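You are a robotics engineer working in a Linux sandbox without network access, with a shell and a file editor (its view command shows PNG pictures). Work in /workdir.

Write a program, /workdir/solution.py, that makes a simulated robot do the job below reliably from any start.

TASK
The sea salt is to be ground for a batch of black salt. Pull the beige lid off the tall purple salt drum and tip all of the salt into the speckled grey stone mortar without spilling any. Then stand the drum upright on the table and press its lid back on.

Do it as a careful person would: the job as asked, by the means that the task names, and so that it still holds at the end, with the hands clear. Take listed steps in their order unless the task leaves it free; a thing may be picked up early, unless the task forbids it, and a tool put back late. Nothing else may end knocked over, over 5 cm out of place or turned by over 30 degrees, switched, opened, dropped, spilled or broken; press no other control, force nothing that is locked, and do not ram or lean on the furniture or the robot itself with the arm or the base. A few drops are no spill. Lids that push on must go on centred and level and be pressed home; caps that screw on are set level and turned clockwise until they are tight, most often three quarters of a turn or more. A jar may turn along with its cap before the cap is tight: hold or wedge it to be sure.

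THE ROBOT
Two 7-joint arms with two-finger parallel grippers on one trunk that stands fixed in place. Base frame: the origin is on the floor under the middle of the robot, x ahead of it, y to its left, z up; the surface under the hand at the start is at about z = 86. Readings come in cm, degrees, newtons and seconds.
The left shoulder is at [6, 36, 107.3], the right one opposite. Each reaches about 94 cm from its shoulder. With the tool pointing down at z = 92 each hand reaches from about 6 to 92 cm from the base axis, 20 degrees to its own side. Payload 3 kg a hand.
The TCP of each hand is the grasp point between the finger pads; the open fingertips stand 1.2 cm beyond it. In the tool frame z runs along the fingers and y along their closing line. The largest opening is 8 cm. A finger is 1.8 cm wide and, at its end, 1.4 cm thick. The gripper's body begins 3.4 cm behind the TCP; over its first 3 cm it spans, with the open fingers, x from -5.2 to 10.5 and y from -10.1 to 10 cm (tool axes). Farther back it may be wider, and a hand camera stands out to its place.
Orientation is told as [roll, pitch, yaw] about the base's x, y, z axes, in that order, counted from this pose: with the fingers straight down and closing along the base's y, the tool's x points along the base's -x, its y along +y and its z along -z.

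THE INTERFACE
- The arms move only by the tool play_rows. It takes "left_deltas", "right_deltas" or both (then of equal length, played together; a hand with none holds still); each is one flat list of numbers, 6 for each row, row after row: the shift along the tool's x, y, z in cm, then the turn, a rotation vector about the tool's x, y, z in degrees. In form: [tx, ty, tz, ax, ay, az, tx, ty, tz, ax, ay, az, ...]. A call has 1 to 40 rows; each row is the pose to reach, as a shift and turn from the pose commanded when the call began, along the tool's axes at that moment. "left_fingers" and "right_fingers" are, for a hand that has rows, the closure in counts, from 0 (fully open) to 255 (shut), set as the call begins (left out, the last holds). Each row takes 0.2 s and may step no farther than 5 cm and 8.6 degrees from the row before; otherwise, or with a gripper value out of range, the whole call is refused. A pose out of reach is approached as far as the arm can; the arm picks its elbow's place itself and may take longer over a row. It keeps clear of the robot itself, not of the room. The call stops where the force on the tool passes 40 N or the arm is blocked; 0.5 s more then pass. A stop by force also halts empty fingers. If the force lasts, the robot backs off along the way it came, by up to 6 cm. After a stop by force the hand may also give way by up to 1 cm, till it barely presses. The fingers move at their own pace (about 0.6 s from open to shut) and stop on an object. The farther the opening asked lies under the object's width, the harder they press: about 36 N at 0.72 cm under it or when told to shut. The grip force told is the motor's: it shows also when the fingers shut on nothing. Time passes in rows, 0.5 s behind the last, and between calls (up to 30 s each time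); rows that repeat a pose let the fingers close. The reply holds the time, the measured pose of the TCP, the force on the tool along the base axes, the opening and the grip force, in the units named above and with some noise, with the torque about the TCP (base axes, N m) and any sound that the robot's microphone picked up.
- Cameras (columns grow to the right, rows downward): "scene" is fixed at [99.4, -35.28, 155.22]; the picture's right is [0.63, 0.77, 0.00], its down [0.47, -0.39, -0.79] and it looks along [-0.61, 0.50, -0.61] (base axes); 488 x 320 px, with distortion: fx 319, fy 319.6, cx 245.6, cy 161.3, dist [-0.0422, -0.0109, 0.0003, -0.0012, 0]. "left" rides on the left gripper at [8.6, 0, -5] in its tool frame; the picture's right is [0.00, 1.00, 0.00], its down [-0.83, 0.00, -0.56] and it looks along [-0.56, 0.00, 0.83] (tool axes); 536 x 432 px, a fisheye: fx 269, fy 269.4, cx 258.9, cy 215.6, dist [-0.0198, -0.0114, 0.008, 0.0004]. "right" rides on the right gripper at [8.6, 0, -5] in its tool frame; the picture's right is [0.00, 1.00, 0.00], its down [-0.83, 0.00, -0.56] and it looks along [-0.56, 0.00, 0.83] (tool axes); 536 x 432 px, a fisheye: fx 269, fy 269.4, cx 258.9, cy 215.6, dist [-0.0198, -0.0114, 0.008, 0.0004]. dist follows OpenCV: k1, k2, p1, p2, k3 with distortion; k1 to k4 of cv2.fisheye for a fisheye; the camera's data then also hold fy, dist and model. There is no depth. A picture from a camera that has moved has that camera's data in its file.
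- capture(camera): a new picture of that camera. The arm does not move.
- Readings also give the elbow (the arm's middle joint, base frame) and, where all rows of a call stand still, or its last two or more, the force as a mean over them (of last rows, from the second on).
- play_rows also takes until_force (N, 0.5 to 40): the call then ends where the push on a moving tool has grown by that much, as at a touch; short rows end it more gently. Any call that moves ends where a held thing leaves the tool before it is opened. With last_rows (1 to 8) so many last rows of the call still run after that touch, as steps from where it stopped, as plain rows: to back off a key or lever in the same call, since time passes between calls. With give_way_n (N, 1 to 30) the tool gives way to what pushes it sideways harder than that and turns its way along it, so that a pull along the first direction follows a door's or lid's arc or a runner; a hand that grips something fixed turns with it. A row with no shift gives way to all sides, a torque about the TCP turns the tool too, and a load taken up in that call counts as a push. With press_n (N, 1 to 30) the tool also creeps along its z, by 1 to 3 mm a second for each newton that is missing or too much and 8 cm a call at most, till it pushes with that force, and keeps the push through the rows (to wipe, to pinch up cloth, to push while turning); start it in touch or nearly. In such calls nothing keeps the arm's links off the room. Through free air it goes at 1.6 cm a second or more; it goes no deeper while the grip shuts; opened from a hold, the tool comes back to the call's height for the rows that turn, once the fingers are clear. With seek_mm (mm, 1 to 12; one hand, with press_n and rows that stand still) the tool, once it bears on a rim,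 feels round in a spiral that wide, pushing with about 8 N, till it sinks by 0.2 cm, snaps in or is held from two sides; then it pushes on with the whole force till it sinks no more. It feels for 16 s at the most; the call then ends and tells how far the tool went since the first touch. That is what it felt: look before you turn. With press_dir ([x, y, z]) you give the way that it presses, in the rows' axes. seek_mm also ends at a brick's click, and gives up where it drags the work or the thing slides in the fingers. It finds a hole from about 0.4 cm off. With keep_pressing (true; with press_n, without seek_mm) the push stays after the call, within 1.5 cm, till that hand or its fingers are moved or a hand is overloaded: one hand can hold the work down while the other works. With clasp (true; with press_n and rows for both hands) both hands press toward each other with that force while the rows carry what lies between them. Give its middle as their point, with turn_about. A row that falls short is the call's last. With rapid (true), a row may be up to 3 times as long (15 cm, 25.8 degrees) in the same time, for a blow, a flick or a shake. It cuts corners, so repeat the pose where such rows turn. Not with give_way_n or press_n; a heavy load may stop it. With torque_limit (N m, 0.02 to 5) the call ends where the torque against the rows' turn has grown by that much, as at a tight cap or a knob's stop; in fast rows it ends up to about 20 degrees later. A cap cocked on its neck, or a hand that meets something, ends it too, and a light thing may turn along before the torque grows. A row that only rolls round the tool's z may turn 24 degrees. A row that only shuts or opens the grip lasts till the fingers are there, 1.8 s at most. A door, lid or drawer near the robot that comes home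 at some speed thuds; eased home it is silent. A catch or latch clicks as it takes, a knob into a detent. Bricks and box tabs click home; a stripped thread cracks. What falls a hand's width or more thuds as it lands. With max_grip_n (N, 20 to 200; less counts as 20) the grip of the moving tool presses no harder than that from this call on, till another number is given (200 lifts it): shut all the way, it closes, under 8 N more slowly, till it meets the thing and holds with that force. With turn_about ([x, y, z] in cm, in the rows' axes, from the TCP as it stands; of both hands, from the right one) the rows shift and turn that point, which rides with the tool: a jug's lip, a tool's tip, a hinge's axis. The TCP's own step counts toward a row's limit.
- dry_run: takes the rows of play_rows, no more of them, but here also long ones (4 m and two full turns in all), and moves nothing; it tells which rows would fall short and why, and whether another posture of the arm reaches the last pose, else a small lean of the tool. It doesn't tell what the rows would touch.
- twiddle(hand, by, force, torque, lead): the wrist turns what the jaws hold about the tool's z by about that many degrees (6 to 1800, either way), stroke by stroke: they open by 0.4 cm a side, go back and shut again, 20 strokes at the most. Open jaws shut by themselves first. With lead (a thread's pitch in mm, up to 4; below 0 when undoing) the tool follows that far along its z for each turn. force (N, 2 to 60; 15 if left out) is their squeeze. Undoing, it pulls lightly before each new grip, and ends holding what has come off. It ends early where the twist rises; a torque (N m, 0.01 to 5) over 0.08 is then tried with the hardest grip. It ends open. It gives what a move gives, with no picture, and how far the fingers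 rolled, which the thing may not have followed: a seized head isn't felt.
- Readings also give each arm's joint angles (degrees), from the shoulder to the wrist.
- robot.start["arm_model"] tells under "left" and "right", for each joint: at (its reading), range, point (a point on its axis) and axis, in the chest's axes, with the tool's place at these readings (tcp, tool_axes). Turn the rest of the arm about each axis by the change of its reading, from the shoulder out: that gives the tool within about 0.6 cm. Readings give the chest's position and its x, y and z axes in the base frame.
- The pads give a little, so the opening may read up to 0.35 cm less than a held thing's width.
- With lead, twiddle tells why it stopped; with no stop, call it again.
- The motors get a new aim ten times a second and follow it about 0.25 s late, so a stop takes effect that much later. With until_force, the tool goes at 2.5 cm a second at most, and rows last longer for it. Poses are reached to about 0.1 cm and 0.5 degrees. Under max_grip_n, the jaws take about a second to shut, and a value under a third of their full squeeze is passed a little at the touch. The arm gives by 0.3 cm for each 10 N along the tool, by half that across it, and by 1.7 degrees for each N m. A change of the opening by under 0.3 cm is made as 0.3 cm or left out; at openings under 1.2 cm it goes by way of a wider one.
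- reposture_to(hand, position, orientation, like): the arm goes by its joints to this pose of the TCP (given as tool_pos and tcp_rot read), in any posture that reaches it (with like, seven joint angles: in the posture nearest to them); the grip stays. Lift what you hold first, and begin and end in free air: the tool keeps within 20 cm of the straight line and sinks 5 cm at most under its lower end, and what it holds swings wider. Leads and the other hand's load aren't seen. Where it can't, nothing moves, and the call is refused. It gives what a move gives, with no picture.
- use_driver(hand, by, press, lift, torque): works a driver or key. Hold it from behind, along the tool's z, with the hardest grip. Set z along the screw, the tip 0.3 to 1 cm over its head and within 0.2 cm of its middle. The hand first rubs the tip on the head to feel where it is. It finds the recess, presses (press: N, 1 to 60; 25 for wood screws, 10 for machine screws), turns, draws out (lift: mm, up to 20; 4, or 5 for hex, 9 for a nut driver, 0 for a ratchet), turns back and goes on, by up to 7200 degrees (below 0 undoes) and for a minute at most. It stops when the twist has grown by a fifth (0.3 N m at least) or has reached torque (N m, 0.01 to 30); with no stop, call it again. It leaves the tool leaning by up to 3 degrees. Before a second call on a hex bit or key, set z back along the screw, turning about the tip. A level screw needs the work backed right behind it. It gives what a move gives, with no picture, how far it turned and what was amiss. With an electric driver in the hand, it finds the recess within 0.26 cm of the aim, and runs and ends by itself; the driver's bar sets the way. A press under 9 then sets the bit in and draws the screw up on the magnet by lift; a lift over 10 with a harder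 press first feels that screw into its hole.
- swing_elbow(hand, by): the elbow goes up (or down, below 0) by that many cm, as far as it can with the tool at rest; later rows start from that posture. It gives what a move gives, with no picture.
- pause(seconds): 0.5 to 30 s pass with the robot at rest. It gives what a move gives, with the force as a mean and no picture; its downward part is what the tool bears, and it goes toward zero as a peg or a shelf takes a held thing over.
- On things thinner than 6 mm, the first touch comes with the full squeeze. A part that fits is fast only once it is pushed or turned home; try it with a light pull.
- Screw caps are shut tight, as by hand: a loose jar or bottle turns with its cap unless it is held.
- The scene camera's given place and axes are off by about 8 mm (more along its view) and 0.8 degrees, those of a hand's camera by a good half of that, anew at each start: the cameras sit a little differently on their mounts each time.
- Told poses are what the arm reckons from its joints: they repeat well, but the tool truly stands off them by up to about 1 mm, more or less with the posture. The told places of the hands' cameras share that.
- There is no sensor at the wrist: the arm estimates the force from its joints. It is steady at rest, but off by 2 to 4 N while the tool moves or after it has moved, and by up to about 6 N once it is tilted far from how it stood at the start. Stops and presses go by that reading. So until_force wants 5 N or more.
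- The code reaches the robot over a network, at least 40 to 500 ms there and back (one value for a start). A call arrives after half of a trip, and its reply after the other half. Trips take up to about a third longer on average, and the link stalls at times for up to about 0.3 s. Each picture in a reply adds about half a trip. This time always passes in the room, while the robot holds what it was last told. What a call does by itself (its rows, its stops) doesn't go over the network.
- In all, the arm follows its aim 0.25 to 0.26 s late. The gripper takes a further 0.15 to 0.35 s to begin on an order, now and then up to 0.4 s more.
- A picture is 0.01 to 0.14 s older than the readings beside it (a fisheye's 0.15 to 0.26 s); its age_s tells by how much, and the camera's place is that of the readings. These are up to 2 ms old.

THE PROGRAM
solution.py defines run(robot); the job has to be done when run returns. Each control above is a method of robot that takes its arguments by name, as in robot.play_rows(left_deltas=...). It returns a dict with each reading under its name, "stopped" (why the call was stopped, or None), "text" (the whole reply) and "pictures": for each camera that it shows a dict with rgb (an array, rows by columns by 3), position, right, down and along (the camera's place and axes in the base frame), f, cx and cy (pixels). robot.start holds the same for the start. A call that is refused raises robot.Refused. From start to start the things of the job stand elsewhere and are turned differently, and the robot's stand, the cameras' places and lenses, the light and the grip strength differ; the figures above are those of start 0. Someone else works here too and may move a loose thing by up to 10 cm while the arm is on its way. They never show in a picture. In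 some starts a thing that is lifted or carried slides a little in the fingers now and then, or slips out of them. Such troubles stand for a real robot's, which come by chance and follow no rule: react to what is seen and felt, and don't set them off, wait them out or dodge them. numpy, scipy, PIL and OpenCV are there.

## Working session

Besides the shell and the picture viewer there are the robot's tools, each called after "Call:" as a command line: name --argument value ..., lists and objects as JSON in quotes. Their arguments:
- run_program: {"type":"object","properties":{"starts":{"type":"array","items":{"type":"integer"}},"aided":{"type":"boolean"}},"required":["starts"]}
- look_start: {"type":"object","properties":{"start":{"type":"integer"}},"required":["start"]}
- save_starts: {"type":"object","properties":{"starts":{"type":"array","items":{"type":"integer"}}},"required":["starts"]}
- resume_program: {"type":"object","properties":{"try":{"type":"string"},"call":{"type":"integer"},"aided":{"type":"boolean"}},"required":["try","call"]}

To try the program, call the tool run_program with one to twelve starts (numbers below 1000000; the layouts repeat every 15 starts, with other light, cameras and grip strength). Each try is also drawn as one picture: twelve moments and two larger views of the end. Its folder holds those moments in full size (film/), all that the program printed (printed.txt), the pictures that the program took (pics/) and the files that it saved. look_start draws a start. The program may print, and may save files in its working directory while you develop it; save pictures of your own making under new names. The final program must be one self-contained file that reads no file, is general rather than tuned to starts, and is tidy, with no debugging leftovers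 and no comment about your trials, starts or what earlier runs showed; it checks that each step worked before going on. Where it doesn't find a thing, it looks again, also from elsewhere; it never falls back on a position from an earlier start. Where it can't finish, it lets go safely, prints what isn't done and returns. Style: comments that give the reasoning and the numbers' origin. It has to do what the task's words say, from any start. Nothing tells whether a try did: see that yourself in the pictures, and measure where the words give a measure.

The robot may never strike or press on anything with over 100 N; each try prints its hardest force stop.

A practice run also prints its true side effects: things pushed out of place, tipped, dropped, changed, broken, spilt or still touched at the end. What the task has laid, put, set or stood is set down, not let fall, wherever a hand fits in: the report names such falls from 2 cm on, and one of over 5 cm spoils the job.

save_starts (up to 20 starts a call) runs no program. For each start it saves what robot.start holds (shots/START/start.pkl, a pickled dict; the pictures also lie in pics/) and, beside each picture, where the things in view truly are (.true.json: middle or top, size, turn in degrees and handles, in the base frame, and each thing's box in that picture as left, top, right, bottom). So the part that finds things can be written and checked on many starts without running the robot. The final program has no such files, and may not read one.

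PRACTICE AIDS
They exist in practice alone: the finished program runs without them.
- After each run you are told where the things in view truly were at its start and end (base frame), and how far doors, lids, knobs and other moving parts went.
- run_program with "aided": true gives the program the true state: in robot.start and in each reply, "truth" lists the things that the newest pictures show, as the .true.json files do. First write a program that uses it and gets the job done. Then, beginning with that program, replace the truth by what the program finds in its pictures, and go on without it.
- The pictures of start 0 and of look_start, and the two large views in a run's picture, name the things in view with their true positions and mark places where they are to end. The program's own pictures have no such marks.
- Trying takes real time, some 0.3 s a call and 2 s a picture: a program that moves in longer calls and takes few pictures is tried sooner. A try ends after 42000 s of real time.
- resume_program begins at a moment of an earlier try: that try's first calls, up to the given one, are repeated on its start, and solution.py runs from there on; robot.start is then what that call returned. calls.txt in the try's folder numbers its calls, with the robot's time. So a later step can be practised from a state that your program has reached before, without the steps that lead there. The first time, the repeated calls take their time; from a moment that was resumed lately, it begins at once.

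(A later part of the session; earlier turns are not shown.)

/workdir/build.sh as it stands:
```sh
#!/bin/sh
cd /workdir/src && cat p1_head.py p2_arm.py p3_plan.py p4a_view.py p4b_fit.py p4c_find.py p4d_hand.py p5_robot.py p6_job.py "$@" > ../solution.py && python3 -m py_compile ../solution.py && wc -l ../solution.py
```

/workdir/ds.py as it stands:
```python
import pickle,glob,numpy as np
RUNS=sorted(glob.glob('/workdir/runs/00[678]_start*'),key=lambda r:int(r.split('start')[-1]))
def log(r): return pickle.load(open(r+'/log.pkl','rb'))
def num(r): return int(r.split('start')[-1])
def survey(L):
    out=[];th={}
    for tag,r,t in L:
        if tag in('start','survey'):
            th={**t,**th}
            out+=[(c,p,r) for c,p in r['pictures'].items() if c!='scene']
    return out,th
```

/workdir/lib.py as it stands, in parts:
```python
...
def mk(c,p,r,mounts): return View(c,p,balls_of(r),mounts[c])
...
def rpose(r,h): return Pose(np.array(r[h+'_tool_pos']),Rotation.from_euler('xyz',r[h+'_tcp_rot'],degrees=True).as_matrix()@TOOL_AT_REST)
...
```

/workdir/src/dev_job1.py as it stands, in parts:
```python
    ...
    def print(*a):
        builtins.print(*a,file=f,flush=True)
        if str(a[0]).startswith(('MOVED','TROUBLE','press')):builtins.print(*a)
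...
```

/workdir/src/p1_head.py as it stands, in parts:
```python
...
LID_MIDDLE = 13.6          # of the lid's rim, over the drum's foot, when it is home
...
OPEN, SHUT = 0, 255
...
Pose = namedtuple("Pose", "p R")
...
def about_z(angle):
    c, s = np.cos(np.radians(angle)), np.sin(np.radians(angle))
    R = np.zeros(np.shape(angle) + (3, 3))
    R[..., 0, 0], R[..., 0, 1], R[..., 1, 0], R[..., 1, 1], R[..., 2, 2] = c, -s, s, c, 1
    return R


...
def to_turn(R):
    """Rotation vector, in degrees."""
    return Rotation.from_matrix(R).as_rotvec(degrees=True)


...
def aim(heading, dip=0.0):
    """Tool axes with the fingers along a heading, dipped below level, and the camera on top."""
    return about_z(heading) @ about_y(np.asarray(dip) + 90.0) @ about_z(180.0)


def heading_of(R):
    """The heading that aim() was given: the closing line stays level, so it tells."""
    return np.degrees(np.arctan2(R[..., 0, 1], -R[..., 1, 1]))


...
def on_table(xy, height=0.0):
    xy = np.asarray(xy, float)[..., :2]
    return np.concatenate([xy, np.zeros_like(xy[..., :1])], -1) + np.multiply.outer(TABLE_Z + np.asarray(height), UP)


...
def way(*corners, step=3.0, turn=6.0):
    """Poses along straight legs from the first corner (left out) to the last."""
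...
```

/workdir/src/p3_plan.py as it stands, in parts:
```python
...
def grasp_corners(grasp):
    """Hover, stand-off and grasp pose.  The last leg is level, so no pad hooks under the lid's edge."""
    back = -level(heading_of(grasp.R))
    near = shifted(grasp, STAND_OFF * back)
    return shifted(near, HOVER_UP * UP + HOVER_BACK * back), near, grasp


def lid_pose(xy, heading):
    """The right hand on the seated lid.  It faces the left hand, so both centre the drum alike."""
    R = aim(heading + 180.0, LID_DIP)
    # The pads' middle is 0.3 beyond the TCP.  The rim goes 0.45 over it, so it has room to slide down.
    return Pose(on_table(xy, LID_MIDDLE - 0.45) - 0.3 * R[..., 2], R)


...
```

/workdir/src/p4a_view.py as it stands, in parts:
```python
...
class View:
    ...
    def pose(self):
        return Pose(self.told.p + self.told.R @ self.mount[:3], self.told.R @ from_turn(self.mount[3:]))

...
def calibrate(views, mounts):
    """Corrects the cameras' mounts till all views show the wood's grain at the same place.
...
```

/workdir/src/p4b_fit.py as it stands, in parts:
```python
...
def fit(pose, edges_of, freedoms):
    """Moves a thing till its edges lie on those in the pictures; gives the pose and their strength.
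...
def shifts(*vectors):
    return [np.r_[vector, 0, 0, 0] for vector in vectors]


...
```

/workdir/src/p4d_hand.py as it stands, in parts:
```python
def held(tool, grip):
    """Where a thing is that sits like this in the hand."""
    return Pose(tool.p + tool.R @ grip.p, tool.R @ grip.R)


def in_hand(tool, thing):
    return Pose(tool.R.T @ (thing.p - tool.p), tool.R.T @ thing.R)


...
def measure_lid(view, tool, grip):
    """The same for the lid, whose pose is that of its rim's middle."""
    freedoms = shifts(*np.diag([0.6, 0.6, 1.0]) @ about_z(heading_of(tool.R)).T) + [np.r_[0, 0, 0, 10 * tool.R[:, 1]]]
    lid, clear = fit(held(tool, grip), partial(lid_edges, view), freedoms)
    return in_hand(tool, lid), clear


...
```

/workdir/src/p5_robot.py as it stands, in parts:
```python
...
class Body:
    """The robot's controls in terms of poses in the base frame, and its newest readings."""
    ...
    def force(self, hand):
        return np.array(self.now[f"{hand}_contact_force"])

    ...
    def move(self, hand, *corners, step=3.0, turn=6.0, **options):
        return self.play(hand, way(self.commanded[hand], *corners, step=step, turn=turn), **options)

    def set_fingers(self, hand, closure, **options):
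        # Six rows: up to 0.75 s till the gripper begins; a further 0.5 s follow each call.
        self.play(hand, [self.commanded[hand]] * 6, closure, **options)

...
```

Call:
run_program --starts '[1,3,4,7,9,14]' --aided true

```text
start 1: the program ran to its end; ended at 355 s after 197 calls; force stops 0; side effects: none; picture: runs/018_start1/film.png
truly, at the start (base frame, cm): salt drum middle [69.3, 22.1, 92.8], turned 171.0 degrees; mortar middle [60.3, -0.4, 90.5], turned 174.0 degrees; oak table top [71.2, -8.6, 86.0], turned -89.0 degrees; salt drum lid middle [69.3, 22.1, 99.6], turned 171.0 degrees; cauldron handle middle [75.5, -18.8, 99.3], turned to -0.0 degrees (shut 0.0, open 207.0); cauldron lid middle [79.6, -22.5, 104.0], turned -78.0 degrees
truly, at the end (base frame, cm): salt drum middle [60.8, 24.8, 92.8], turned 170.0 degrees; mortar middle [60.3, -0.4, 90.5], turned 174.0 degrees; oak table top [71.2, -8.6, 86.0], turned -89.0 degrees; cauldron handle middle [75.5, -18.8, 99.3], turned to -0.0 degrees (shut 0.0, open 207.0); cauldron lid middle [79.6, -22.5, 104.0], turned -78.0 degrees; salt drum lid middle [56.1, -14.6, 86.3], turned 170.0 degrees; grinder head middle [96.5, 20.4, 97.6], turned to 0.0 degrees (shut 0.0, open 360.0); iron cauldron middle [79.6, -22.5, 94.3], turned -132.0 degrees; teaspoon middle [93.9, 33.8, 89.7], turned -106.0 degrees; glass ramekin middle [92.7, 30.2, 87.9], turned -90.0 degrees; pepper grinder middle [96.5, 20.4, 91.0], turned -102.0 degrees
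truly, parts that move: cauldron handle turns from 0 (shut) to 207 (open) degrees: -0 at the start, -0 to -0 on the way, -0 at the end; grinder head turns from 0 (shut) to 360 (open) degrees: 0 at the start, 0 to 0 on the way, 0 at the end
mode lid
Trouble: the lid has slipped out of the hand.
Trouble: the lid is seen neither on the drum nor on the table.
Trouble: the lid is seen neither on the drum nor on the table.
Trouble: the lid is seen neither on the drum nor on the table.
Trouble: the lid is seen neither on the drum nor on the table.
Trouble: the lid is seen neither on the drum nor on the table.
Not done: all the salt tipped into the mortar; the lid pressed home; the drum seen to stand upright.

start 3: the program ran to its end; ended at 307 s after 190 calls; force stops 0; side effects: none; picture: runs/018_start3/film.png
truly, at the start (base frame, cm): salt drum middle [71.8, 0.1, 92.8], turned 82.0 degrees; mortar middle [44.0, 6.3, 90.5], turned 0.0 degrees; oak table top [71.2, -8.6, 86.0], turned -89.0 degrees; cauldron lid middle [79.6, -22.5, 104.0], turned -78.0 degrees; cauldron handle middle [75.5, -18.8, 99.3], turned to -0.0 degrees (shut 0.0, open 207.0); iron cauldron middle [79.6, -22.5, 94.3], turned -132.0 degrees; salt drum lid middle [71.8, 0.1, 99.6], turned 82.0 degrees
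truly, at the end (base frame, cm): salt drum middle [63.8, 10.2, 92.8], turned 76.0 degrees; mortar middle [44.0, 6.3, 90.5], turned 0.0 degrees; oak table top [71.2, -8.6, 86.0], turned -89.0 degrees; salt drum lid middle [63.8, 10.2, 99.6], turned 75.0 degrees; cauldron handle middle [75.5, -18.8, 99.3], turned to -0.0 degrees (shut 0.0, open 207.0); cauldron lid middle [79.6, -22.5, 104.0], turned -78.0 degrees; iron cauldron middle [79.6, -22.5, 94.3], turned -132.0 degrees; tablespoon middle [80.3, -11.3, 86.9], turned -158.0 degrees; charcoal tub lid middle [94.2, -16.9, 94.3], turned -112.0 degrees; grinder head middle [96.5, 20.4, 97.6], turned to 0.0 degrees (shut 0.0, open 360.0); glass ramekin middle [92.7, 30.2, 87.9], turned -90.0 degrees; pepper grinder middle [96.5, 20.4, 91.0], turned -102.0 degrees; charcoal tub middle [94.2, -16.9, 90.2], turned -112.0 degrees; teaspoon middle [93.9, 33.8, 89.7], turned -106.0 degrees; grinder cap middle [95.3, 9.0, 86.5], turned -90.0 degrees
truly, parts that move: cauldron handle turns from 0 (shut) to 207 (open) degrees: -0 at the start, -0 to -0 on the way, -0 at the end; grinder head turns from 0 (shut) to 360 (open) degrees: 0 at the start, 0 to 0 on the way, 0 at the end
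mode drum
Trouble: the drum has slipped out of the hand.
The salt is in the mortar, and the drum stands shut.

start 4: the program ran to its end; ended at 318 s after 180 calls; force stops 0; side effects: none; picture: runs/018_start4/film.png
truly, at the start (base frame, cm): salt drum middle [95.1, 9.8, 92.8], turned 117.0 degrees; mortar middle [81.3, 34.8, 90.5], turned 42.0 degrees; oak table top [81.2, -8.6, 86.0], turned -89.0 degrees; cauldron handle middle [85.5, -18.8, 99.3], turned to -0.0 degrees (shut 0.0, open 207.0); cauldron lid middle [89.6, -22.5, 104.0], turned -78.0 degrees
truly, at the end (base frame, cm): salt drum middle [62.4, 8.8, 92.8], turned 122.0 degrees; mortar middle [81.3, 34.8, 90.5], turned 42.0 degrees; oak table top [81.2, -8.6, 86.0], turned -89.0 degrees; salt drum lid middle [65.1, 2.2, 86.3], turned 122.0 degrees; cauldron handle middle [85.5, -18.8, 99.3], turned to -0.0 degrees (shut 0.0, open 207.0); cauldron lid middle [89.6, -22.5, 104.0], turned -78.0 degrees
truly, parts that move: cauldron handle turns from 0 (shut) to 207 (open) degrees: -0 at the start, -0 to -0 on the way, -0 at the end; grinder head turns from 0 (shut) to 360 (open) degrees: 0 at the start, 0 to 0 on the way, 0 at the end
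mode lid0
Trouble: the drum isn't where it was.
Trouble: the lid has slipped out of the hand.
Trouble: the hand has no room to pick up the lid.
Trouble: the hand has no room to pick up the lid.
Trouble: the hand has no room to pick up the lid.
Trouble: the hand has no room to pick up the lid.
Not done: all the salt tipped into the mortar; the lid pressed home; the drum seen to stand upright.

start 7: the program ran to its end; ended at 440 s after 242 calls; force stops 0; side effects: none; picture: runs/018_start7/film.png
truly, at the start (base frame, cm): salt drum middle [86.5, 9.7, 92.8], turned 159.0 degrees; mortar middle [69.0, 9.8, 90.5], turned 179.0 degrees; oak table top [76.2, -8.6, 86.0], turned -89.0 degrees; cauldron handle middle [80.5, -18.8, 99.3], turned to -0.0 degrees (shut 0.0, open 207.0); cauldron lid middle [84.6, -22.5, 104.0], turned -78.0 degrees; salt drum lid middle [86.5, 9.7, 99.6], turned 159.0 degrees; iron cauldron middle [84.6, -22.5, 94.3], turned -132.0 degrees
truly, at the end (base frame, cm): salt drum middle [51.8, 10.5, 92.8], turned -143.0 degrees; mortar middle [69.0, 9.8, 90.5], turned 179.0 degrees; oak table top [76.2, -8.6, 86.0], turned -89.0 degrees; cauldron handle middle [80.5, -18.8, 99.3], turned to -0.0 degrees (shut 0.0, open 207.0); cauldron lid middle [84.6, -22.5, 104.0], turned -78.0 degrees; grinder head middle [101.5, 20.4, 97.6], turned to 0.0 degrees (shut 0.0, open 360.0); salt drum lid middle [73.2, 1.2, 86.3], turned -156.0 degrees; iron cauldron middle [84.6, -22.5, 94.3], turned -132.0 degrees
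truly, parts that move: cauldron handle turns from 0 (shut) to 207 (open) degrees: -0 at the start, -0 to -0 on the way, -0 at the end; grinder head turns from 0 (shut) to 360 (open) degrees: 0 at the start, 0 to 0 on the way, 0 at the end
mode drum
Trouble: the drum has slipped out of the hand.
Trouble: the right hand's move ended early: stopped in row 6 (right hand): the held thing left the tool; the commanded pose is now the measured one.
Trouble: the lid is seen neither on the drum nor on the table.
Trouble: the hand has no room to pick up the lid.
Trouble: the lid is seen neither on the drum nor on the table.
Trouble: the hand has no room to pick up the lid.
Not done: all the salt tipped into the mortar; the lid pressed home; the drum seen to stand upright.

start 9: the program ran to its end; ended at 215 s after 144 calls; force stops 0; side effects: none; picture: runs/018_start9/film.png
truly, at the start (base frame, cm): salt drum middle [66.7, 11.0, 92.8], turned -172.0 degrees; mortar middle [78.3, 39.2, 90.5], turned -33.0 degrees; oak table top [81.2, -8.6, 86.0], turned -89.0 degrees; salt drum lid middle [66.7, 11.0, 99.6], turned -172.0 degrees
truly, at the end (base frame, cm): salt drum middle [66.7, 11.0, 92.8], turned -172.0 degrees; mortar middle [78.3, 39.2, 90.5], turned -33.0 degrees; oak table top [81.2, -8.6, 86.0], turned -89.0 degrees; salt drum lid middle [66.6, 3.9, 86.3], turned -180.0 degrees; cauldron handle middle [85.5, -18.8, 99.3], turned to -0.0 degrees (shut 0.0, open 207.0); cauldron lid middle [89.6, -22.5, 104.0], turned -78.0 degrees
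truly, parts that move: grinder head turns from 0 (shut) to 360 (open) degrees: 0 at the start, 0 to 0 on the way, 0 at the end; cauldron handle turns from 0 (shut) to 207 (open) degrees: -0 at the start, -0 to -0 on the way, -0 at the end
mode lid0
Trouble: the lid has slipped out of the hand.
Trouble: the lid is seen neither on the drum nor on the table.
Trouble: the hand has no room to pick up the lid.
Trouble: the hand has no room to pick up the lid.
Trouble: the lid is seen neither on the drum nor on the table.
Trouble: the hand has no room to pick up the lid.
Not done: all the salt tipped into the mortar; the lid pressed home; the drum seen to stand upright.

start 14: the program ran to its end; ended at 271 s after 173 calls; force stops 0; side effects: none; picture: runs/018_start14/film.png
truly, at the start (base frame, cm): salt drum middle [63.4, -1.3, 92.8], turned -29.0 degrees; mortar middle [67.1, 33.6, 90.5], turned -28.0 degrees; oak table top [76.2, -8.6, 86.0], turned -89.0 degrees; salt drum lid middle [63.4, -1.3, 99.6], turned -29.0 degrees
truly, at the end (base frame, cm): salt drum middle [55.0, 9.9, 92.8], turned -29.0 degrees; mortar middle [67.1, 33.6, 90.5], turned -28.0 degrees; oak table top [76.2, -8.6, 86.0], turned -89.0 degrees; cauldron handle middle [80.5, -18.8, 99.3], turned to -0.0 degrees (shut 0.0, open 207.0); cauldron lid middle [84.6, -22.5, 104.0], turned -78.0 degrees; salt drum lid middle [57.8, 3.3, 86.3], turned -29.0 degrees; grinder head middle [101.5, 20.4, 97.6], turned to 0.0 degrees (shut 0.0, open 360.0); iron cauldron middle [84.6, -22.5, 94.3], turned -132.0 degrees
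truly, parts that move: cauldron handle turns from 0 (shut) to 207 (open) degrees: -0 at the start, -0 to -0 on the way, -0 at the end; grinder head turns from 0 (shut) to 360 (open) degrees: 0 at the start, 0 to 0 on the way, 0 at the end
mode lid0
Trouble: the lid has slipped out of the hand.
Trouble: the hand has no room to pick up the lid.
Trouble: the hand has no room to pick up the lid.
Trouble: the hand has no room to pick up the lid.
Trouble: the hand has no room to pick up the lid.
Trouble: the hand has no room to pick up the lid.
Not done: all the salt tipped into the mortar; the lid pressed home; the drum seen to stand upright.
```

```bash
cd /workdir && grep -v "survey\| fit \|calibrate\|plan_st" runs/018_start7/detail.txt | cut -c1-260 | sed 's/do_round\///' | head -50; echo; grep -v "survey\|calibrate\|plan_st" runs/018_start4/detail.txt | cut -c1-300 | sed 's/do_round\///' | head -22
```

```text
  28.8 take_drum/take_drum/fetch_drum plan_fetch 0.8s (0.875 left P[-7.33 -0.    9.73]r[-169.14   -0.    -61.56] -30.000 [ -27.28   30.72   49.71   97.77  -26.1    23.67 -179.54] ([52. 10.] -65.000 P[-8.   -0.    0.25]r[-127.28   -0.   -127.28] [ 49.4
  49.3 #5 take_drum/take_drum/fetch_drum/grasp [left] drum [86.5, 9.7, 92.8] 0 lid [86.5, 9.7, 99.6] 0 mortar [69.0, 9.8, 90.5] 0 gaps 8.0 8.0
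  50.9 #6 take_drum/take_drum/fetch_drum/grasp [right] drum [86.5, 9.7, 92.8] 0 lid [86.5, 9.7, 99.6] 0 mortar [69.0, 9.8, 90.5] 0 gaps 8.0 8.0
  50.9 take_drum/take_drum/fetch_drum/grasp/find_mortar locate 0.1s ([68.8   9.82] 0.817 0.929)
  59.2 #7 take_drum/take_drum/fetch_drum/grasp [left] drum [86.5, 9.7, 92.8] 0 lid [86.5, 9.7, 99.6] 0 mortar [69.0, 9.8, 90.5] 0 gaps 8.0 8.0
  67.8 #8 take_drum/take_drum/fetch_drum/lift_drum/lift_drum/check_grip [left] drum [86.5, 9.6, 104.4] 0 in left [-2.72  0.05  4.63] lid [86.5, 9.6, 111.1] 0 in left [ 1.56  0.06 -0.53] mortar [69.0, 9.8, 90.5] 0 gaps 6.4 8.0
  67.8 take_drum/take_drum/fetch_drum/lift_drum/lift_drum/check_grip measure_grip 0.1s (P[-7.28  0.    9.64]r[-169.14   -0.    -61.56] 0.869)
  85.0 #9 take_drum/take_drum/fetch_drum/stand_drum/lower_drum/check_grip [left] drum [52.2, 10.1, 104.2] 0 in left [-2.81 -0.01  4.64] lid [52.2, 10.1, 111.0] 0 in left [ 1.55  0.   -0.58] mortar [69.0, 9.8, 90.5] 0 gaps 6.4 8.0
  85.0 take_drum/take_drum/fetch_drum/stand_drum/lower_drum/check_grip measure_grip 0.1s (P[-7.25  0.    9.63]r[-169.14   -0.    -61.56] 0.789)
  93.0 take_drum/take_drum/fetch_drum/stand_drum/lower_drum/move/play play_rows stopped in row 13 (left hand): the force on the tool changed by as much as was asked; the   [2.2 1.7 0.6] [-0.8  0.4  0.8]
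  94.2 #10 take_drum/take_drum/fetch_drum/stand_drum/lower_drum/check_grip [left] drum [52.2, 10.1, 92.8] 0 in left [-2.79 -0.04  4.59] lid [52.2, 10.1, 99.6] 0 in left [ 1.58 -0.02 -0.63] mortar [69.0, 9.8, 90.5] 0 gaps 6.4 8.0
  94.2 take_drum/take_drum/fetch_drum/stand_drum/lower_drum/check_grip measure_grip 0.1s (P[-7.24  0.    9.63]r[-169.14   -0.    -61.56] 0.791)
 107.2 #11 take_drum/take_drum/grasp [left] drum [52.1, 10.1, 92.8] 0 lid [52.1, 10.1, 99.6] 0 mortar [69.0, 9.8, 90.5] 0 gaps 8.0 8.0
 108.8 #12 take_drum/take_drum/grasp [right] drum [52.1, 10.1, 92.8] 0 lid [52.1, 10.1, 99.6] 0 mortar [69.0, 9.8, 90.5] 0 gaps 8.0 8.0
 108.8 take_drum/take_drum/grasp/find_mortar locate 0.1s ([69.06  9.76] 0.710 0.926)
 117.0 #13 take_drum/take_drum/grasp [left] drum [52.1, 10.1, 92.8] 0 lid [52.1, 10.1, 99.6] 0 mortar [69.0, 9.8, 90.5] 0 gaps 8.0 8.0
 135.8 take_lid/pull_lid/move/play play_rows None heard: pop [0.2 0.3 3.9] [ 0.2  0.7 -1. ]
 141.6 #14 empty_drum/peek/peek [right] drum [52.1, 10.0, 92.8] 0 lid [55.1, 3.6, 102.6] 0 in right [-0.26  0.04 -0.36] mortar [69.0, 9.8, 90.5] 0 gaps 6.37 7.01
 141.6 empty_drum/pour plan_wait 0.2s (2 (0.873 0 -82.000 -15.000))
 149.8 #15 empty_drum/pour/lift_drum/lift_drum/check_grip [left] drum [52.0, 10.1, 100.2] 0 in left [-5.29  0.03  0.73] lid [55.2, -19.2, 114.7] 3 in right [ 0.03 -0.03 -0.37] mortar [69.0, 9.8, 90.5] 0 gaps 6.36 6.98
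 149.8 empty_drum/pour/lift_drum/lift_drum/check_grip measure_grip 0.3s (P[-12.17   0.     0.64]r[-128.45   -0.   -126.1 ] 0.636)
 156.5 #16 empty_drum/pour/lift_drum/check_grip [left] drum [52.0, 10.1, 92.8] 0 lid [55.2, -19.2, 114.7] 3 in right [ 0.03 -0.03 -0.37] mortar [69.0, 9.8, 90.5] 0 gaps 0.0 6.97
 194.4 #21 take_drum/take_drum/grasp [left] drum [52.0, 10.1, 92.8] 0 lid [51.9, -20.3, 128.3] 27 in right [-0.03  0.01 -0.37] mortar [69.0, 9.8, 90.5] 0 gaps 8.0 6.96
 195.9 #22 take_drum/take_drum/grasp [right] drum [52.0, 10.1, 92.8] 0 lid [51.9, -20.3, 128.3] 27 in right [-0.04  0.01 -0.36] mortar [69.0, 9.8, 90.5] 0 gaps 8.0 6.96
 195.9 take_drum/take_drum/grasp/find_mortar locate 0.1s ([69.05  9.77] 0.770 0.921)
 204.1 #23 take_drum/take_drum/grasp [left] drum [52.0, 10.1, 92.8] 0 lid [51.9, -20.3, 128.3] 27 in right [-0.04 -0.   -0.36] mortar [69.0, 9.8, 90.5] 0 gaps 8.0 6.96
 215.2 #24 empty_drum/peek/peek [right] drum [51.9, 10.0, 92.8] 0 lid [54.8, 3.7, 102.4] 9 in right [-0.21 -0.09 -0.16] mortar [69.0, 9.8, 90.5] 0 gaps 6.34 6.85
 215.2 empty_drum/pour plan_wait 0.2s (2 (0.873 0 -82.000 -15.000))
 223.6 #25 empty_drum/pour/lift_drum/lift_drum/check_grip [left] drum [51.9, 10.1, 101.7] 1 in left [-3.84  0.03  0.78] lid [55.1, -19.3, 114.4] 9 in right [-0.27 -0.01 -0.18] mortar [69.0, 9.8, 90.5] 0 gaps 6.34 6.85
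 223.6 empty_drum/pour/lift_drum/lift_drum/check_grip measure_grip 0.4s (P[-10.75   0.     0.59]r[-128.07   -0.   -126.49] 0.680)
 226.6 #26 empty_drum/stand_drum/lower_drum/check_grip [left] drum [51.8, 10.3, 104.4] 1 in left [-3.84 -0.01  0.75] lid [55.1, -19.2, 114.4] 9 in right [-0.21  0.03 -0.14] mortar [69.0, 9.8, 90.5] 0 gaps 6.34 6.85
 226.6 empty_drum/stand_drum/lower_drum/check_grip measure_grip 0.4s (P[-10.78   0.     0.6 ]r[-128.05   -0.   -126.5 ] 0.676)
 235.1 empty_drum/stand_drum/lower_drum/move/play play_rows stopped in row 14 (left hand): the force on the tool changed by as much as was asked; the   [1.3 0.3 1.6] [ 0.6 -1.2  1.3]
 236.3 #27 empty_drum/stand_drum/lower_drum/check_grip [left] drum [51.8, 10.3, 92.8] 1 in left [-3.88  0.    0.76] lid [55.1, -19.3, 114.4] 9 in right [-0.27 -0.01 -0.18] mortar [69.0, 9.8, 90.5] 0 gaps 6.28 6.85
 236.3 empty_drum/stand_drum/lower_drum/check_grip measure_grip 0.4s (P[-10.77   0.     0.5 ]r[-127.66   -0.   -126.89] 0.678)
 248.3 #28 empty_drum/peek/peek [right] drum [51.7, 10.4, 92.8] 0 lid [54.9, 3.7, 102.4] 10 in right [-0.21 -0.02 -0.18] mortar [69.0, 9.8, 90.5] 0 gaps 6.31 6.85
 248.3 empty_drum/pour plan_wait 0.2s (2 (0.873 0 -82.000 -15.000))
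 256.6 #29 empty_drum/pour/lift_drum/lift_drum/check_grip [left] drum [51.8, 10.3, 104.3] 0 in left [-1.19 -0.01  0.51] lid [55.0, -19.2, 114.4] 10 in right [-0.2  -0.08 -0.17] mortar [69.0, 9.8, 90.5] 0 gaps 6.31 6.85
 256.6 empty_drum/pour/lift_drum/lift_drum/check_grip measure_grip 0.4s (P[-8.12  0.    0.24]r[-128.12   -0.   -126.43] 0.690)
 263.8 #30 empty_drum/pour/aim_pour/check_grip [left] drum [70.9, 24.8, 102.6] 61 in left [-1.12  0.01  0.42] lid [55.0, -19.2, 114.4] 10 in right [-0.2  -0.08 -0.17] mortar [69.0, 9.8, 90.5] 0 gaps 6.31 6.85
 263.8 empty_drum/pour/aim_pour/check_grip measure_grip 0.4s (P[-8.19  0.    0.21]r[-127.63   -0.   -126.93] 0.749)
 263.8 empty_drum/pour/aim_pour/find_mortar locate 0.1s ([68.91  9.83] 0.787 0.888)
 269.4 #31 empty_drum/pour/aim_pour/check_grip [left] drum [70.1, 18.5, 100.0] 81 in left [-1.15 -0.03  0.54] lid [55.0, -19.2, 114.4] 10 in right [-0.2  -0.08 -0.17] mortar [69.0, 9.8, 90.5] 0 gaps 6.27 6.85
 269.4 empty_drum/pour/aim_pour/check_grip measure_grip 0.4s (P[-8.14  0.    0.87]r[-132.23   -0.   -122.13] 0.657)
 269.4 empty_drum/pour/aim_pour/find_mortar locate 0.1s ([68.73 10.06] 0.815 0.521)
 296.3 #32 empty_drum/stand_drum/lower_drum/check_grip [left] drum [51.8, 10.3, 104.5] 1 in left [-1.11 -0.01  0.57] lid [55.0, -19.2, 114.4] 10 in right [-0.2  -0.08 -0.17] mortar [69.0, 9.8, 90.5] 0 gaps 6.25 6.85
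 296.3 empty_drum/stand_drum/lower_drum/check_grip measure_grip 0.4s (P[-8.09  0.    0.91]r[-132.71    0.   -121.61] 0.715)
 304.7 empty_drum/stand_drum/lower_drum/move/play play_rows stopped in row 14 (left hand): the force on the tool changed by as much as was asked; the   [ 1.5 -1.4  3.2] [-1.   0.   0.5]
 305.9 #33 empty_drum/stand_drum/lower_drum/check_grip [left] drum [51.8, 10.3, 92.8] 1 in left [-1.18  0.02  0.64] lid [55.0, -19.2, 114.4] 10 in right [-0.2  -0.08 -0.17] mortar [69.0, 9.8, 90.5] 0 gaps 6.25 6.85
 305.9 empty_drum/stand_drum/lower_drum/check_grip measure_grip 0.4s (P[-8.08  0.    0.88]r[-132.55    0.   -121.78] 0.679)

  29.2 take_drum/take_drum/fetch_drum plan_fetch 1.0s (0.561 left P[-9.42 -0.    7.65]r[-159.66   -0.    -83.11] -15.000 [  18.54   34.97   -2.74   86.03   -2.29    4.05 -175.68] ([64. 10.] -65.000 P[-8.   -0.    0.25]r[-127.28   -0.   -127.28] [ 37.36   4.26 -35.04 136.88 113.11  74.67  37
  48.5 #5 take_drum/take_drum/fetch_drum/grasp [left] drum [95.1, 9.8, 92.8] 0 lid [95.1, 9.8, 99.6] 0 mortar [81.3, 34.8, 90.5] 0 gaps 8.0 8.0
  50.2 #6 take_drum/take_drum/fetch_drum/grasp [right] drum [95.1, 9.8, 92.8] 0 lid [95.1, 9.8, 99.6] 0 mortar [81.3, 34.8, 90.5] 0 gaps 8.0 8.0
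  50.2 take_drum/take_drum/fetch_drum/grasp/find_drum/find_again fit 0.0s (P[94.88  9.77 86.  ]r[0. 0. 0.] 0.609)
  50.2 take_drum/take_drum/fetch_drum/grasp/find_mortar locate 0.2s ([81.2  34.74] 0.488 0.898)
  58.6 #7 take_drum/take_drum/fetch_drum/grasp [left] drum [95.1, 9.8, 92.8] 0 lid [95.1, 9.8, 99.6] 0 mortar [81.3, 34.8, 90.5] 0 gaps 8.0 8.0
  58.6 take_drum/take_drum/fetch_drum/grasp/find_drum/find_again fit 0.0s (P[95.02  9.75 86.  ]r[0. 0. 0.] 0.837)
  66.2 #8 take_drum/take_drum/fetch_drum/lift_drum/lift_drum/check_grip [left] drum [95.1, 9.7, 95.2] 1 in left [-3.85 -0.04  3.89] lid [95.3, 9.6, 102.0] 1 in left [1.83 0.02 0.16] mortar [81.3, 34.8, 90.5] 0 gaps 6.24 8.0
  66.2 take_drum/take_drum/fetch_drum/lift_drum/lift_drum/check_grip measure_grip 0.1s (P[-9.4   0.    7.92]r[-159.66   -0.    -83.11] 0.844)
  82.4 #9 take_drum/take_drum/fetch_drum/stand_drum/lower_drum/check_grip [left] drum [63.9, 10.0, 95.3] 1 in left [-3.9   0.02  3.91] lid [64.1, 10.1, 102.1] 1 in left [ 1.8  -0.02  0.2 ] mortar [81.3, 34.8, 90.5] 0 gaps 6.24 8.0
  82.4 take_drum/take_drum/fetch_drum/stand_drum/lower_drum/check_grip measure_grip 0.1s (P[-9.37  0.    7.86]r[-159.66   -0.    -83.11] 0.706)
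  86.9 take_drum/take_drum/fetch_drum/stand_drum/lower_drum/move/play play_rows stopped in row 10 (left hand): the force on the tool changed by as much as was asked; the   [0.2 0.6 0.8] [-0.2 -2.6  2.3]
  88.2 #10 take_drum/take_drum/fetch_drum/stand_drum/lower_drum/check_grip [left] drum [64.0, 10.0, 92.9] 1 in left [-3.76 -0.01  3.93] lid [64.1, 10.0, 99.6] 1 in left [1.8  0.03 0.19] mortar [81.3, 34.8, 90.5] 0 gaps 6.24 8.0
  88.2 take_drum/take_drum/fetch_drum/stand_drum/lower_drum/check_grip measure_grip 0.1s (P[-9.38  0.    7.84]r[-159.66   -0.    -83.11] 0.702)
 104.0 #11 take_drum/take_drum/grasp [left] drum [62.5, 8.8, 92.8] 0 lid [62.5, 8.8, 99.6] 0 mortar [81.3, 34.8, 90.5] 0 gaps 7.96 8.0
 105.6 #12 take_drum/take_drum/grasp [right] drum [62.5, 8.8, 92.8] 0 lid [62.5, 8.8, 99.6] 0 mortar [81.3, 34.8, 90.5] 0 gaps 7.96 8.0
 105.6 take_drum/take_drum/grasp/find_drum/find_again fit 0.0s (P[62.44  8.89 86.  ]r[0. 0. 0.] 0.674)
 140.2 #17 take_drum/take_drum/grasp [left] drum [62.5, 8.8, 92.8] 0 lid [62.5, 8.8, 99.6] 0 mortar [81.3, 34.8, 90.5] 0 gaps 7.96 8.0
 141.9 #18 take_drum/take_drum/grasp [right] drum [62.5, 8.8, 92.8] 0 lid [62.5, 8.8, 99.6] 0 mortar [81.3, 34.8, 90.5] 0 gaps 7.96 8.0
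 141.9 take_drum/take_drum/grasp/find_drum/find_again fit 0.0s (P[62.47  8.82 86.  ]r[0. 0. 0.] 0.651)
 141.9 take_drum/take_drum/grasp/find_mortar locate 0.2s ([81.34 34.88] 0.552 0.947)
 150.3 #19 take_drum/take_drum/grasp [left] drum [62.5, 8.8, 92.8] 0 lid [62.5, 8.8, 99.6] 0 mortar [81.3, 34.8, 90.5] 0 gaps 7.96 8.0
```

```bash
cd /workdir && grep -v "survey\| fit \|calibrate\|plan_st" runs/018_start7/detail.txt | cut -c1-260 | sed 's/do_round\///' | sed -n 51,58p; grep -n "" runs/018_start4/calls.txt | sed -n 33,48p | cut -c1-150; cat src/dev_t.py; for r in 014 015 016; do cat runs/${r}_start52/printed.txt | cut -c1-200 | head -14; done
```

```text
 314.3 empty_drum/peek/peek/move/play play_rows stopped in row 6 (right hand): the held thing left the tool; the commanded pose is now the heard: thud [ 1.8 -1.4  2.6] [ 0.3 -1.1  0.6]
 348.1 pick_up_lid locate 0.3s ([73.08  1.2 ] 0.573 0.742)
 380.8 pick_up_lid locate 0.3s ([73.06  1.22] 0.628 0.776)
 409.9 pick_up_lid locate 0.3s ([73.16  1.18] 0.497 0.727)
 440.3 pick_up_lid locate 0.3s ([73.09  1.15] 0.621 0.775)
33:33 57.3 s play_rows
34:34 58.6 s pause
35:35 58.9 s capture
36:36 61.0 s play_rows
37:37 63.6 s play_rows
38:38 65.0 s play_rows
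39:39 66.2 s pause
40:40 66.5 s capture
41:41 80.1 s play_rows
42:42 81.1 s play_rows
43:43 82.4 s pause
44:44 82.6 s capture
45:45 84.1 s play_rows
46:46 86.9 s play_rows
47:47 88.2 s pause
48:48 88.5 s capture

def run(robot):
    np.set_printoptions(precision=2, suppress=True)
    b = Body(robot)
    def show(tag):
        t = {x['name']: x for x in robot.capture(camera='scene').get('truth', [])}
        d = t.get('salt drum', {})
        print(tag, d.get('centre'), d.get('tilt'), d.get('turn'), b.pose('left').p, b.joints('left'), b.now['left_finger_gap'])
    c = grasp_corners(b.commanded['left'])
    for k in range(3): show('start')
    b.move('left', *c[1::-1]); show('retreat')
start [52.1, 10.1, 92.8] 0 [51.3  9.7 98.2] [ -3.   -2.2  37.7 140.2 -65.2  34.2 -71.3] 6.34
open [52.1, 10.1, 92.8] 0 [51.3  9.7 98.2] [ -3.   -2.2  37.6 140.2 -64.8  34.  -71.7] 8.01
retreat [52.1, 10.1, 92.8] 0 [ 44.8   7.4 113.5] [ 11.8 -25.7  31.1 140.2 -30.8  46.6 -99.1] 8.01
start [50.3, 11.8, 92.8] 0 [ 44.8   7.4 113.5] [ 11.8 -25.8  31.  140.2 -30.7  46.6 -99.2]
gap [13.3 11.8 10.4  9.   7.6]
[ 20.7 -24.5  12.6 144.4   4.2  50.2 -67.1] [50.3, 11.8, 92.8] 0 [ 42.9  11.9 108.2] [ 21.1 -24.4  12.1 144.3   4.2  50.4 -66.6]
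gap [7.6 6.3 5.6 5.4 5.8]
[ 29.7 -23.1  -5.9 148.6  39.2  53.8 -35. ] [50.3, 11.8, 92.8] 0 [ 41.   12.2 105.7] [ 29.1 -23.1  -5.4 148.6  39.4  54.  -35. ]
gap [5.8 6.5 7.2 7.7 8. ]
[ 38.6 -21.8 -24.3 152.9  74.1  57.4  -2.9] [50.3, 11.8, 92.8] 0 [ 43.   12.5 106.5] [ 37.9 -21.7 -23.7 153.   74.7  57.6  -3.1]
gap [8.  8.  7.9 7.6 7.8]
[ 47.5 -20.5 -42.8 157.1 109.1  61.   29.2] [50.3, 11.8, 92.8] 0 [ 48.6  17.5 107. ] [ 45.1 -19.8 -40.7 157.1 109.2  62.   29.8]
start [51.8, 10.6, 92.8] 0 None [51.3   9.72 98.21] [ -3.   -2.2  37.6 140.2 -64.8  34.  -71.7] 8.01
start [51.8, 10.6, 92.8] 0 None [51.3   9.72 98.21] [ -3.   -2.2  37.6 140.2 -64.8  34.  -71.7] 8.01
start [51.8, 10.6, 92.8] 0 None [51.3   9.72 98.21] [ -3.   -2.2  37.6 140.2 -64.8  34.  -71.7] 8.01
retreat [50.2, 11.8, 92.8] 0 None [ 44.72   7.41 113.45] [ 11.8 -25.7  31.1 140.3 -30.8  46.5 -99. ] 8.01
```

```bash
cd /workdir && cat > src/dev_t.py <<'E'

def run(robot):
    np.set_printoptions(precision=2, suppress=True)
    b = Body(robot)
    def show(tag):
        t = {x['name']: x for x in robot.capture(camera='left').get('truth', [])}
        d = t.get('salt drum', {}); l = t.get('salt drum lid', {})
        print(tag, d.get('centre'), d.get('tilt'), b.pose('left').R.T @ (np.array(l.get('centre')) - b.pose('left').p), b.force('left'), b.now['left_finger_gap'])
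    c = grasp_corners(b.commanded['left'])
    b.set_fingers('left', OPEN); show('open')
    for p in way(*c[::-1], step=1.0)[:8]:
        b.move('left', p); show('step')
E
./build.sh dev_t.py
```

```text
1626 ../solution.py
```

Call:
resume_program --try "runs/018_start4" --call 48 --aided true

```text
start 4: the program ran to its end; ended at 102 s after 18 calls; force stops 0; side effects: none; picture: runs/019_start4/film.png
truly, at the start (base frame, cm): salt drum middle [95.1, 9.8, 92.8], turned 117.0 degrees; mortar middle [81.3, 34.8, 90.5], turned 42.0 degrees; oak table top [81.2, -8.6, 86.0], turned -89.0 degrees; cauldron handle middle [85.5, -18.8, 99.3], turned to -0.0 degrees (shut 0.0, open 207.0); cauldron lid middle [89.6, -22.5, 104.0], turned -78.0 degrees
truly, at the end (base frame, cm): salt drum middle [62.8, 8.8, 92.8], turned 127.0 degrees; mortar middle [81.3, 34.8, 90.5], turned 42.0 degrees; oak table top [81.2, -8.6, 86.0], turned -89.0 degrees; salt drum lid middle [62.8, 8.8, 99.6], turned 127.0 degrees; cauldron handle middle [85.5, -18.8, 99.3], turned to -0.0 degrees (shut 0.0, open 207.0); tablespoon middle [90.3, -11.3, 86.9], turned -158.0 degrees; cauldron lid middle [89.6, -22.5, 104.0], turned -78.0 degrees; iron cauldron middle [89.6, -22.5, 94.3], turned -132.0 degrees
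truly, parts that move: cauldron handle turns from 0 (shut) to 207 (open) degrees: -0 at the start, -0 to -0 on the way, -0 at the end; grinder head turns from 0 (shut) to 360 (open) degrees: 0 at the start, 0 to 0 on the way, 0 at the end
open [63.8, 9.2, 92.8] 1 [ 1.54  0.68 -0.14] [-0.6 -0.2 -0.1] 7.96
step [63.4, 9.1, 92.9] 1 [1.74 0.71 0.14] [ 0.2 -2.1 -0.6] 7.96
step [63.2, 9.0, 92.8] 1 [2.   0.73 0.5 ] [ 0.7 -0.4 -0.1] 7.96
step [62.9, 8.9, 92.8] 1 [2.27 0.83 0.88] [ 0.  -1.1 -0.4] 7.96
step [62.7, 8.8, 92.8] 0 [2.58 0.93 1.39] [ 0.3 -1.8  1. ] 7.96
step [62.8, 8.9, 92.8] 0 [2.12 0.88 2.21] [ 0.6 -0.9 -0.2] 7.96
step [62.8, 8.8, 92.8] 0 [1.53 0.98 3.07] [ 0.2 -0.9  0. ] 7.96
step [62.8, 8.8, 92.8] 0 [1.01 0.93 3.91] [ 1.4 -1.4 -2.1] 7.96
step [62.8, 8.8, 92.8] 0 [0.46 0.93 4.68] [ 0.9 -1.1 -2. ] 7.96
```

```bash
cd /workdir && cat > c25.py <<'E'
from lib import *
import glob
def dip(g): return np.degrees(np.arctan2(-g.R[2,2],g.R[0,2]))
R=aim(0,55);g0=in_hand(lid_pose(np.zeros(2),180),Pose(on_table((0,0),LID_MIDDLE),np.eye(3)))
for run in sorted(glob.glob('runs/01[2378]_*')):
    try: L=log(run)
    except Exception: continue
    m={'left':np.zeros(6),'right':np.zeros(6)};calibrate([mk(c,p,r,m) for g,r,t in L[:5] for c,p in r['pictures'].items() if c!='scene'],m);o=''
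    for g,r,t in L:
        if (g.endswith('press_lid') or g.endswith('peek')) and 'salt drum lid' in t and r['right_finger_gap']>6:
            T=rpose(r,'right');v=mk('right',r['pictures']['right'],r,m);true=T.R.T@(t['salt drum lid']['centre']-T.p)
            gr,c=measure_lid(v,T,g0);e=T.R@(gr.p-true)
            o+=f" |{g[-4:]} {t['salt drum lid']['tilt']:2d} {dip(gr)-55:+4.0f} e{np.hypot(*e[:2]):.2f} {e[2]:+.1f} c{c:.2f}"
    print(run[5:],o[:230])
E
python3 c25.py
```

```text
012_start32 
012_start33 
012_start34 
012_start35 
012_start36 
012_start37 
012_start38 
012_start39 
012_start40 
012_start41 
012_start42 
012_start43 
013_start34  |peek  0   +3 e0.08 +0.1 c0.56 |peek  0   +2 e0.10 +0.1 c0.56 |peek  0   +2 e0.10 +0.0 c0.57 |_lid  0   -2 e0.05 +0.1 c0.71
013_start37  |peek  0   +2 e0.17 +0.2 c0.64 |peek  0   +3 e0.16 +0.2 c0.64 |peek  0   +3 e0.17 +0.2 c0.64 |_lid  0   -0 e0.18 +0.0 c0.71
013_start44  |peek  0  -24 e0.89 -0.1 c0.41 |peek  0   +5 e1.18 +1.6 c0.40 |peek  0   +3 e1.18 +1.6 c0.41 |_lid  0   -1 e0.11 -0.0 c0.67
013_start45  |peek  0   -1 e0.10 +0.0 c0.54
013_start46  |peek  0   +2 e0.15 +0.1 c0.74 |peek  0   +1 e0.15 +0.1 c0.75 |_lid  0   -2 e0.11 +0.0 c0.89 |peek  0   +1 e0.13 +0.0 c0.67 |peek  0   +1 e0.14 +0.1 c0.66 |peek  0   +1 e0.14 +0.1 c0.65 |_lid  0   -3 e0.14 +0.1 c0.79
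013_start47  |peek  0   -1 e0.08 +0.1 c0.57 |peek  0   +3 e0.14 +0.2 c0.56 |peek  0   +3 e0.15 +0.3 c0.56 |_lid  0   -1 e0.04 +0.1 c0.68
013_start48  |peek  0   -1 e0.11 -0.0 c0.68 |peek  0   -2 e0.10 -0.1 c0.68 |peek  0   -2 e0.10 -0.1 c0.68 |_lid  0   -1 e0.07 -0.0 c0.71
013_start49  |peek  0   +0 e0.20 +0.2 c0.60 |peek  0   +1 e0.22 +0.2 c0.58 |peek  0   +1 e0.23 +0.2 c0.57 |_lid  0   -1 e0.13 +0.2 c0.69
013_start50  |peek  0  -22 e0.70 +0.2 c0.45 |peek  0   -0 e0.07 +0.2 c0.48 |peek  0   -0 e0.07 +0.2 c0.48 |_lid  0   -1 e0.08 +0.1 c0.62
013_start51  |peek  1   -8 e0.55 +0.2 c0.41 |peek  1  -15 e0.65 +0.0 c0.40 |peek  1  -15 e0.65 +0.0 c0.42 |_lid  1   -3 e0.16 -0.1 c0.64
013_start52  |peek  0   +2 e0.15 +0.0 c0.55 |peek  0   +2 e0.16 +0.0 c0.56 |peek  0   +3 e0.16 +0.0 c0.56 |_lid  0   -1 e0.07 -0.0 c0.73
013_start8  |peek  0   +1 e0.18 -0.1 c0.49 |peek  0   +1 e0.21 -0.1 c0.49 |peek  0   +1 e0.21 -0.1 c0.49 |_lid  0   -3 e0.12 -0.0 c0.70
018_start1  |peek  0   +1 e0.09 -0.0 c0.70
018_start14 
018_start3  |peek  0   -2 e0.21 -0.1 c0.68 |peek  4   -3 e0.06 -0.1 c0.63 |peek  4   -2 e0.12 -0.1 c0.61 |peek  4   -3 e0.10 -0.1 c0.62 |peek  4   -3 e0.10 -0.1 c0.61 |_lid  4   -3 e0.12 -0.1 c0.65
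018_start4 
018_start7  |peek  0   -2 e0.11 +0.1 c0.52 |peek  9   -1 e0.24 +0.2 c0.48 |peek 10   -1 e0.22 +0.1 c0.50
018_start9 
```

```bash
cd /workdir && python3 - <<'E'
def sub(f,a,b,n=1):
    s=open(f).read();assert s.count(a)==n,(f,a,s.count(a));open(f,'w').write(s.replace(a,b))
sub('src/p4d_hand.py','''    """The same for the lid, whose pose is that of its rim's middle."""
    freedoms = shifts(*np.diag([0.6, 0.6, 1.0]) @ about_z(heading_of(tool.R)).T) + [np.r_[0, 0, 0, 10 * tool.R[:, 1]]]
    lid, clear = fit(held(tool, grip), partial(lid_edges, view), freedoms)
    return in_hand(tool, lid), clear
''','''    """The same for the lid, whose pose is that of its rim's middle; so thin a thing can tilt any way."""
    believed = held(tool, grip)
    freedoms = shifts(*np.diag([0.6, 0.6, 1.0])) + [(0, 0, 0, 10, 0, 0), (0, 0, 0, 0, 10, 0)]
    lid, clear = fit(believed, partial(lid_edges, view), freedoms)
    if np.linalg.norm(to_turn(lid.R @ believed.R.T)) < 5.0:      # the picture tells a tilt to 3 degrees only
        lid, clear = fit(believed, partial(lid_edges, view), freedoms[:3])
    return in_hand(tool, lid), clear
''')
E
cat > c25.py <<'E'
from lib import *
import glob
g0=in_hand(lid_pose(np.zeros(2),180),Pose(on_table((0,0),LID_MIDDLE),np.eye(3)))
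F=shifts(*np.diag([0.6, 0.6, 1.0])) + [(0, 0, 0, 10, 0, 0), (0, 0, 0, 0, 10, 0)]
for run in sorted(glob.glob('runs/01[38]_*')):
    L=log(run)
    m={'left':np.zeros(6),'right':np.zeros(6)};calibrate([mk(c,p,r,m) for g,r,t in L[:5] for c,p in r['pictures'].items() if c!='scene'],m);o=''
    for g,r,t in L:
        if (g.endswith('press_lid') or g.endswith('peek') and '018_start7' in run) and 'salt drum lid' in t and r['right_finger_gap']>6:
            T=rpose(r,'right');v=mk('right',r['pictures']['right'],r,m);true=T.R.T@(t['salt drum lid']['centre']-T.p);H=about_z(heading_of(T.R))
            t0=time.time();gr,c=measure_lid(v,T,g0);e=H.T@T.R@(gr.p-true);t0=time.time()-t0;b=held(T,g0);p5,_=fit(b,partial(lid_edges,v),F)
            o+=f" |{t['salt drum lid']['tilt']:2d} {(H.T@to_turn(p5.R@b.R.T))[:2].round()} e{e} c{c:.2f} {t0:.1f}s"
    if o: print(run[5:],o[:230])
E
python3 c25.py
```

```text
013_start34  | 0 [-1.  2.] e[ 0.04 -0.02  0.09] c0.69 0.3s
013_start37  | 0 [-1.  0.] e[-0.18 -0.01  0.06] c0.71 0.3s
013_start44  | 0 [0. 1.] e[ 0.02 -0.12  0.01] c0.67 0.3s
013_start46  | 0 [2. 2.] e[ 0.03 -0.12  0.15] c0.88 0.3s | 0 [1. 2.] e[ 0.1  -0.1   0.21] c0.77 0.3s
013_start47  | 0 [0. 1.] e[0.01 0.05 0.18] c0.67 0.3s
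013_start48  | 0 [0. 1.] e[0.06 0.04 0.  ] c0.70 0.3s
013_start49  | 0 [0. 1.] e[-0.01  0.14  0.26] c0.69 0.3s
013_start50  | 0 [1. 1.] e[-0.07  0.03  0.1 ] c0.62 0.3s
013_start51  | 1 [0. 3.] e[-0.04 -0.17 -0.02] c0.61 0.3s
013_start52  | 0 [-1.  1.] e[-0.05 -0.04 -0.02] c0.73 0.3s
013_start8  | 0 [0. 3.] e[ 0.03 -0.12  0.11] c0.70 0.3s
018_start3  | 4 [3. 1.] e[-0.09  0.02  0.12] c0.70 0.3s
018_start7  | 0 [ 2. -2.] e[ 0.01 -0.1   0.17] c0.53 0.3s | 9 [-8.  0.] e[ 0.01 -0.13  0.17] c0.52 0.2s |10 [-6. -2.] e[-0.07 -0.17  0.13] c0.56 0.2s
```

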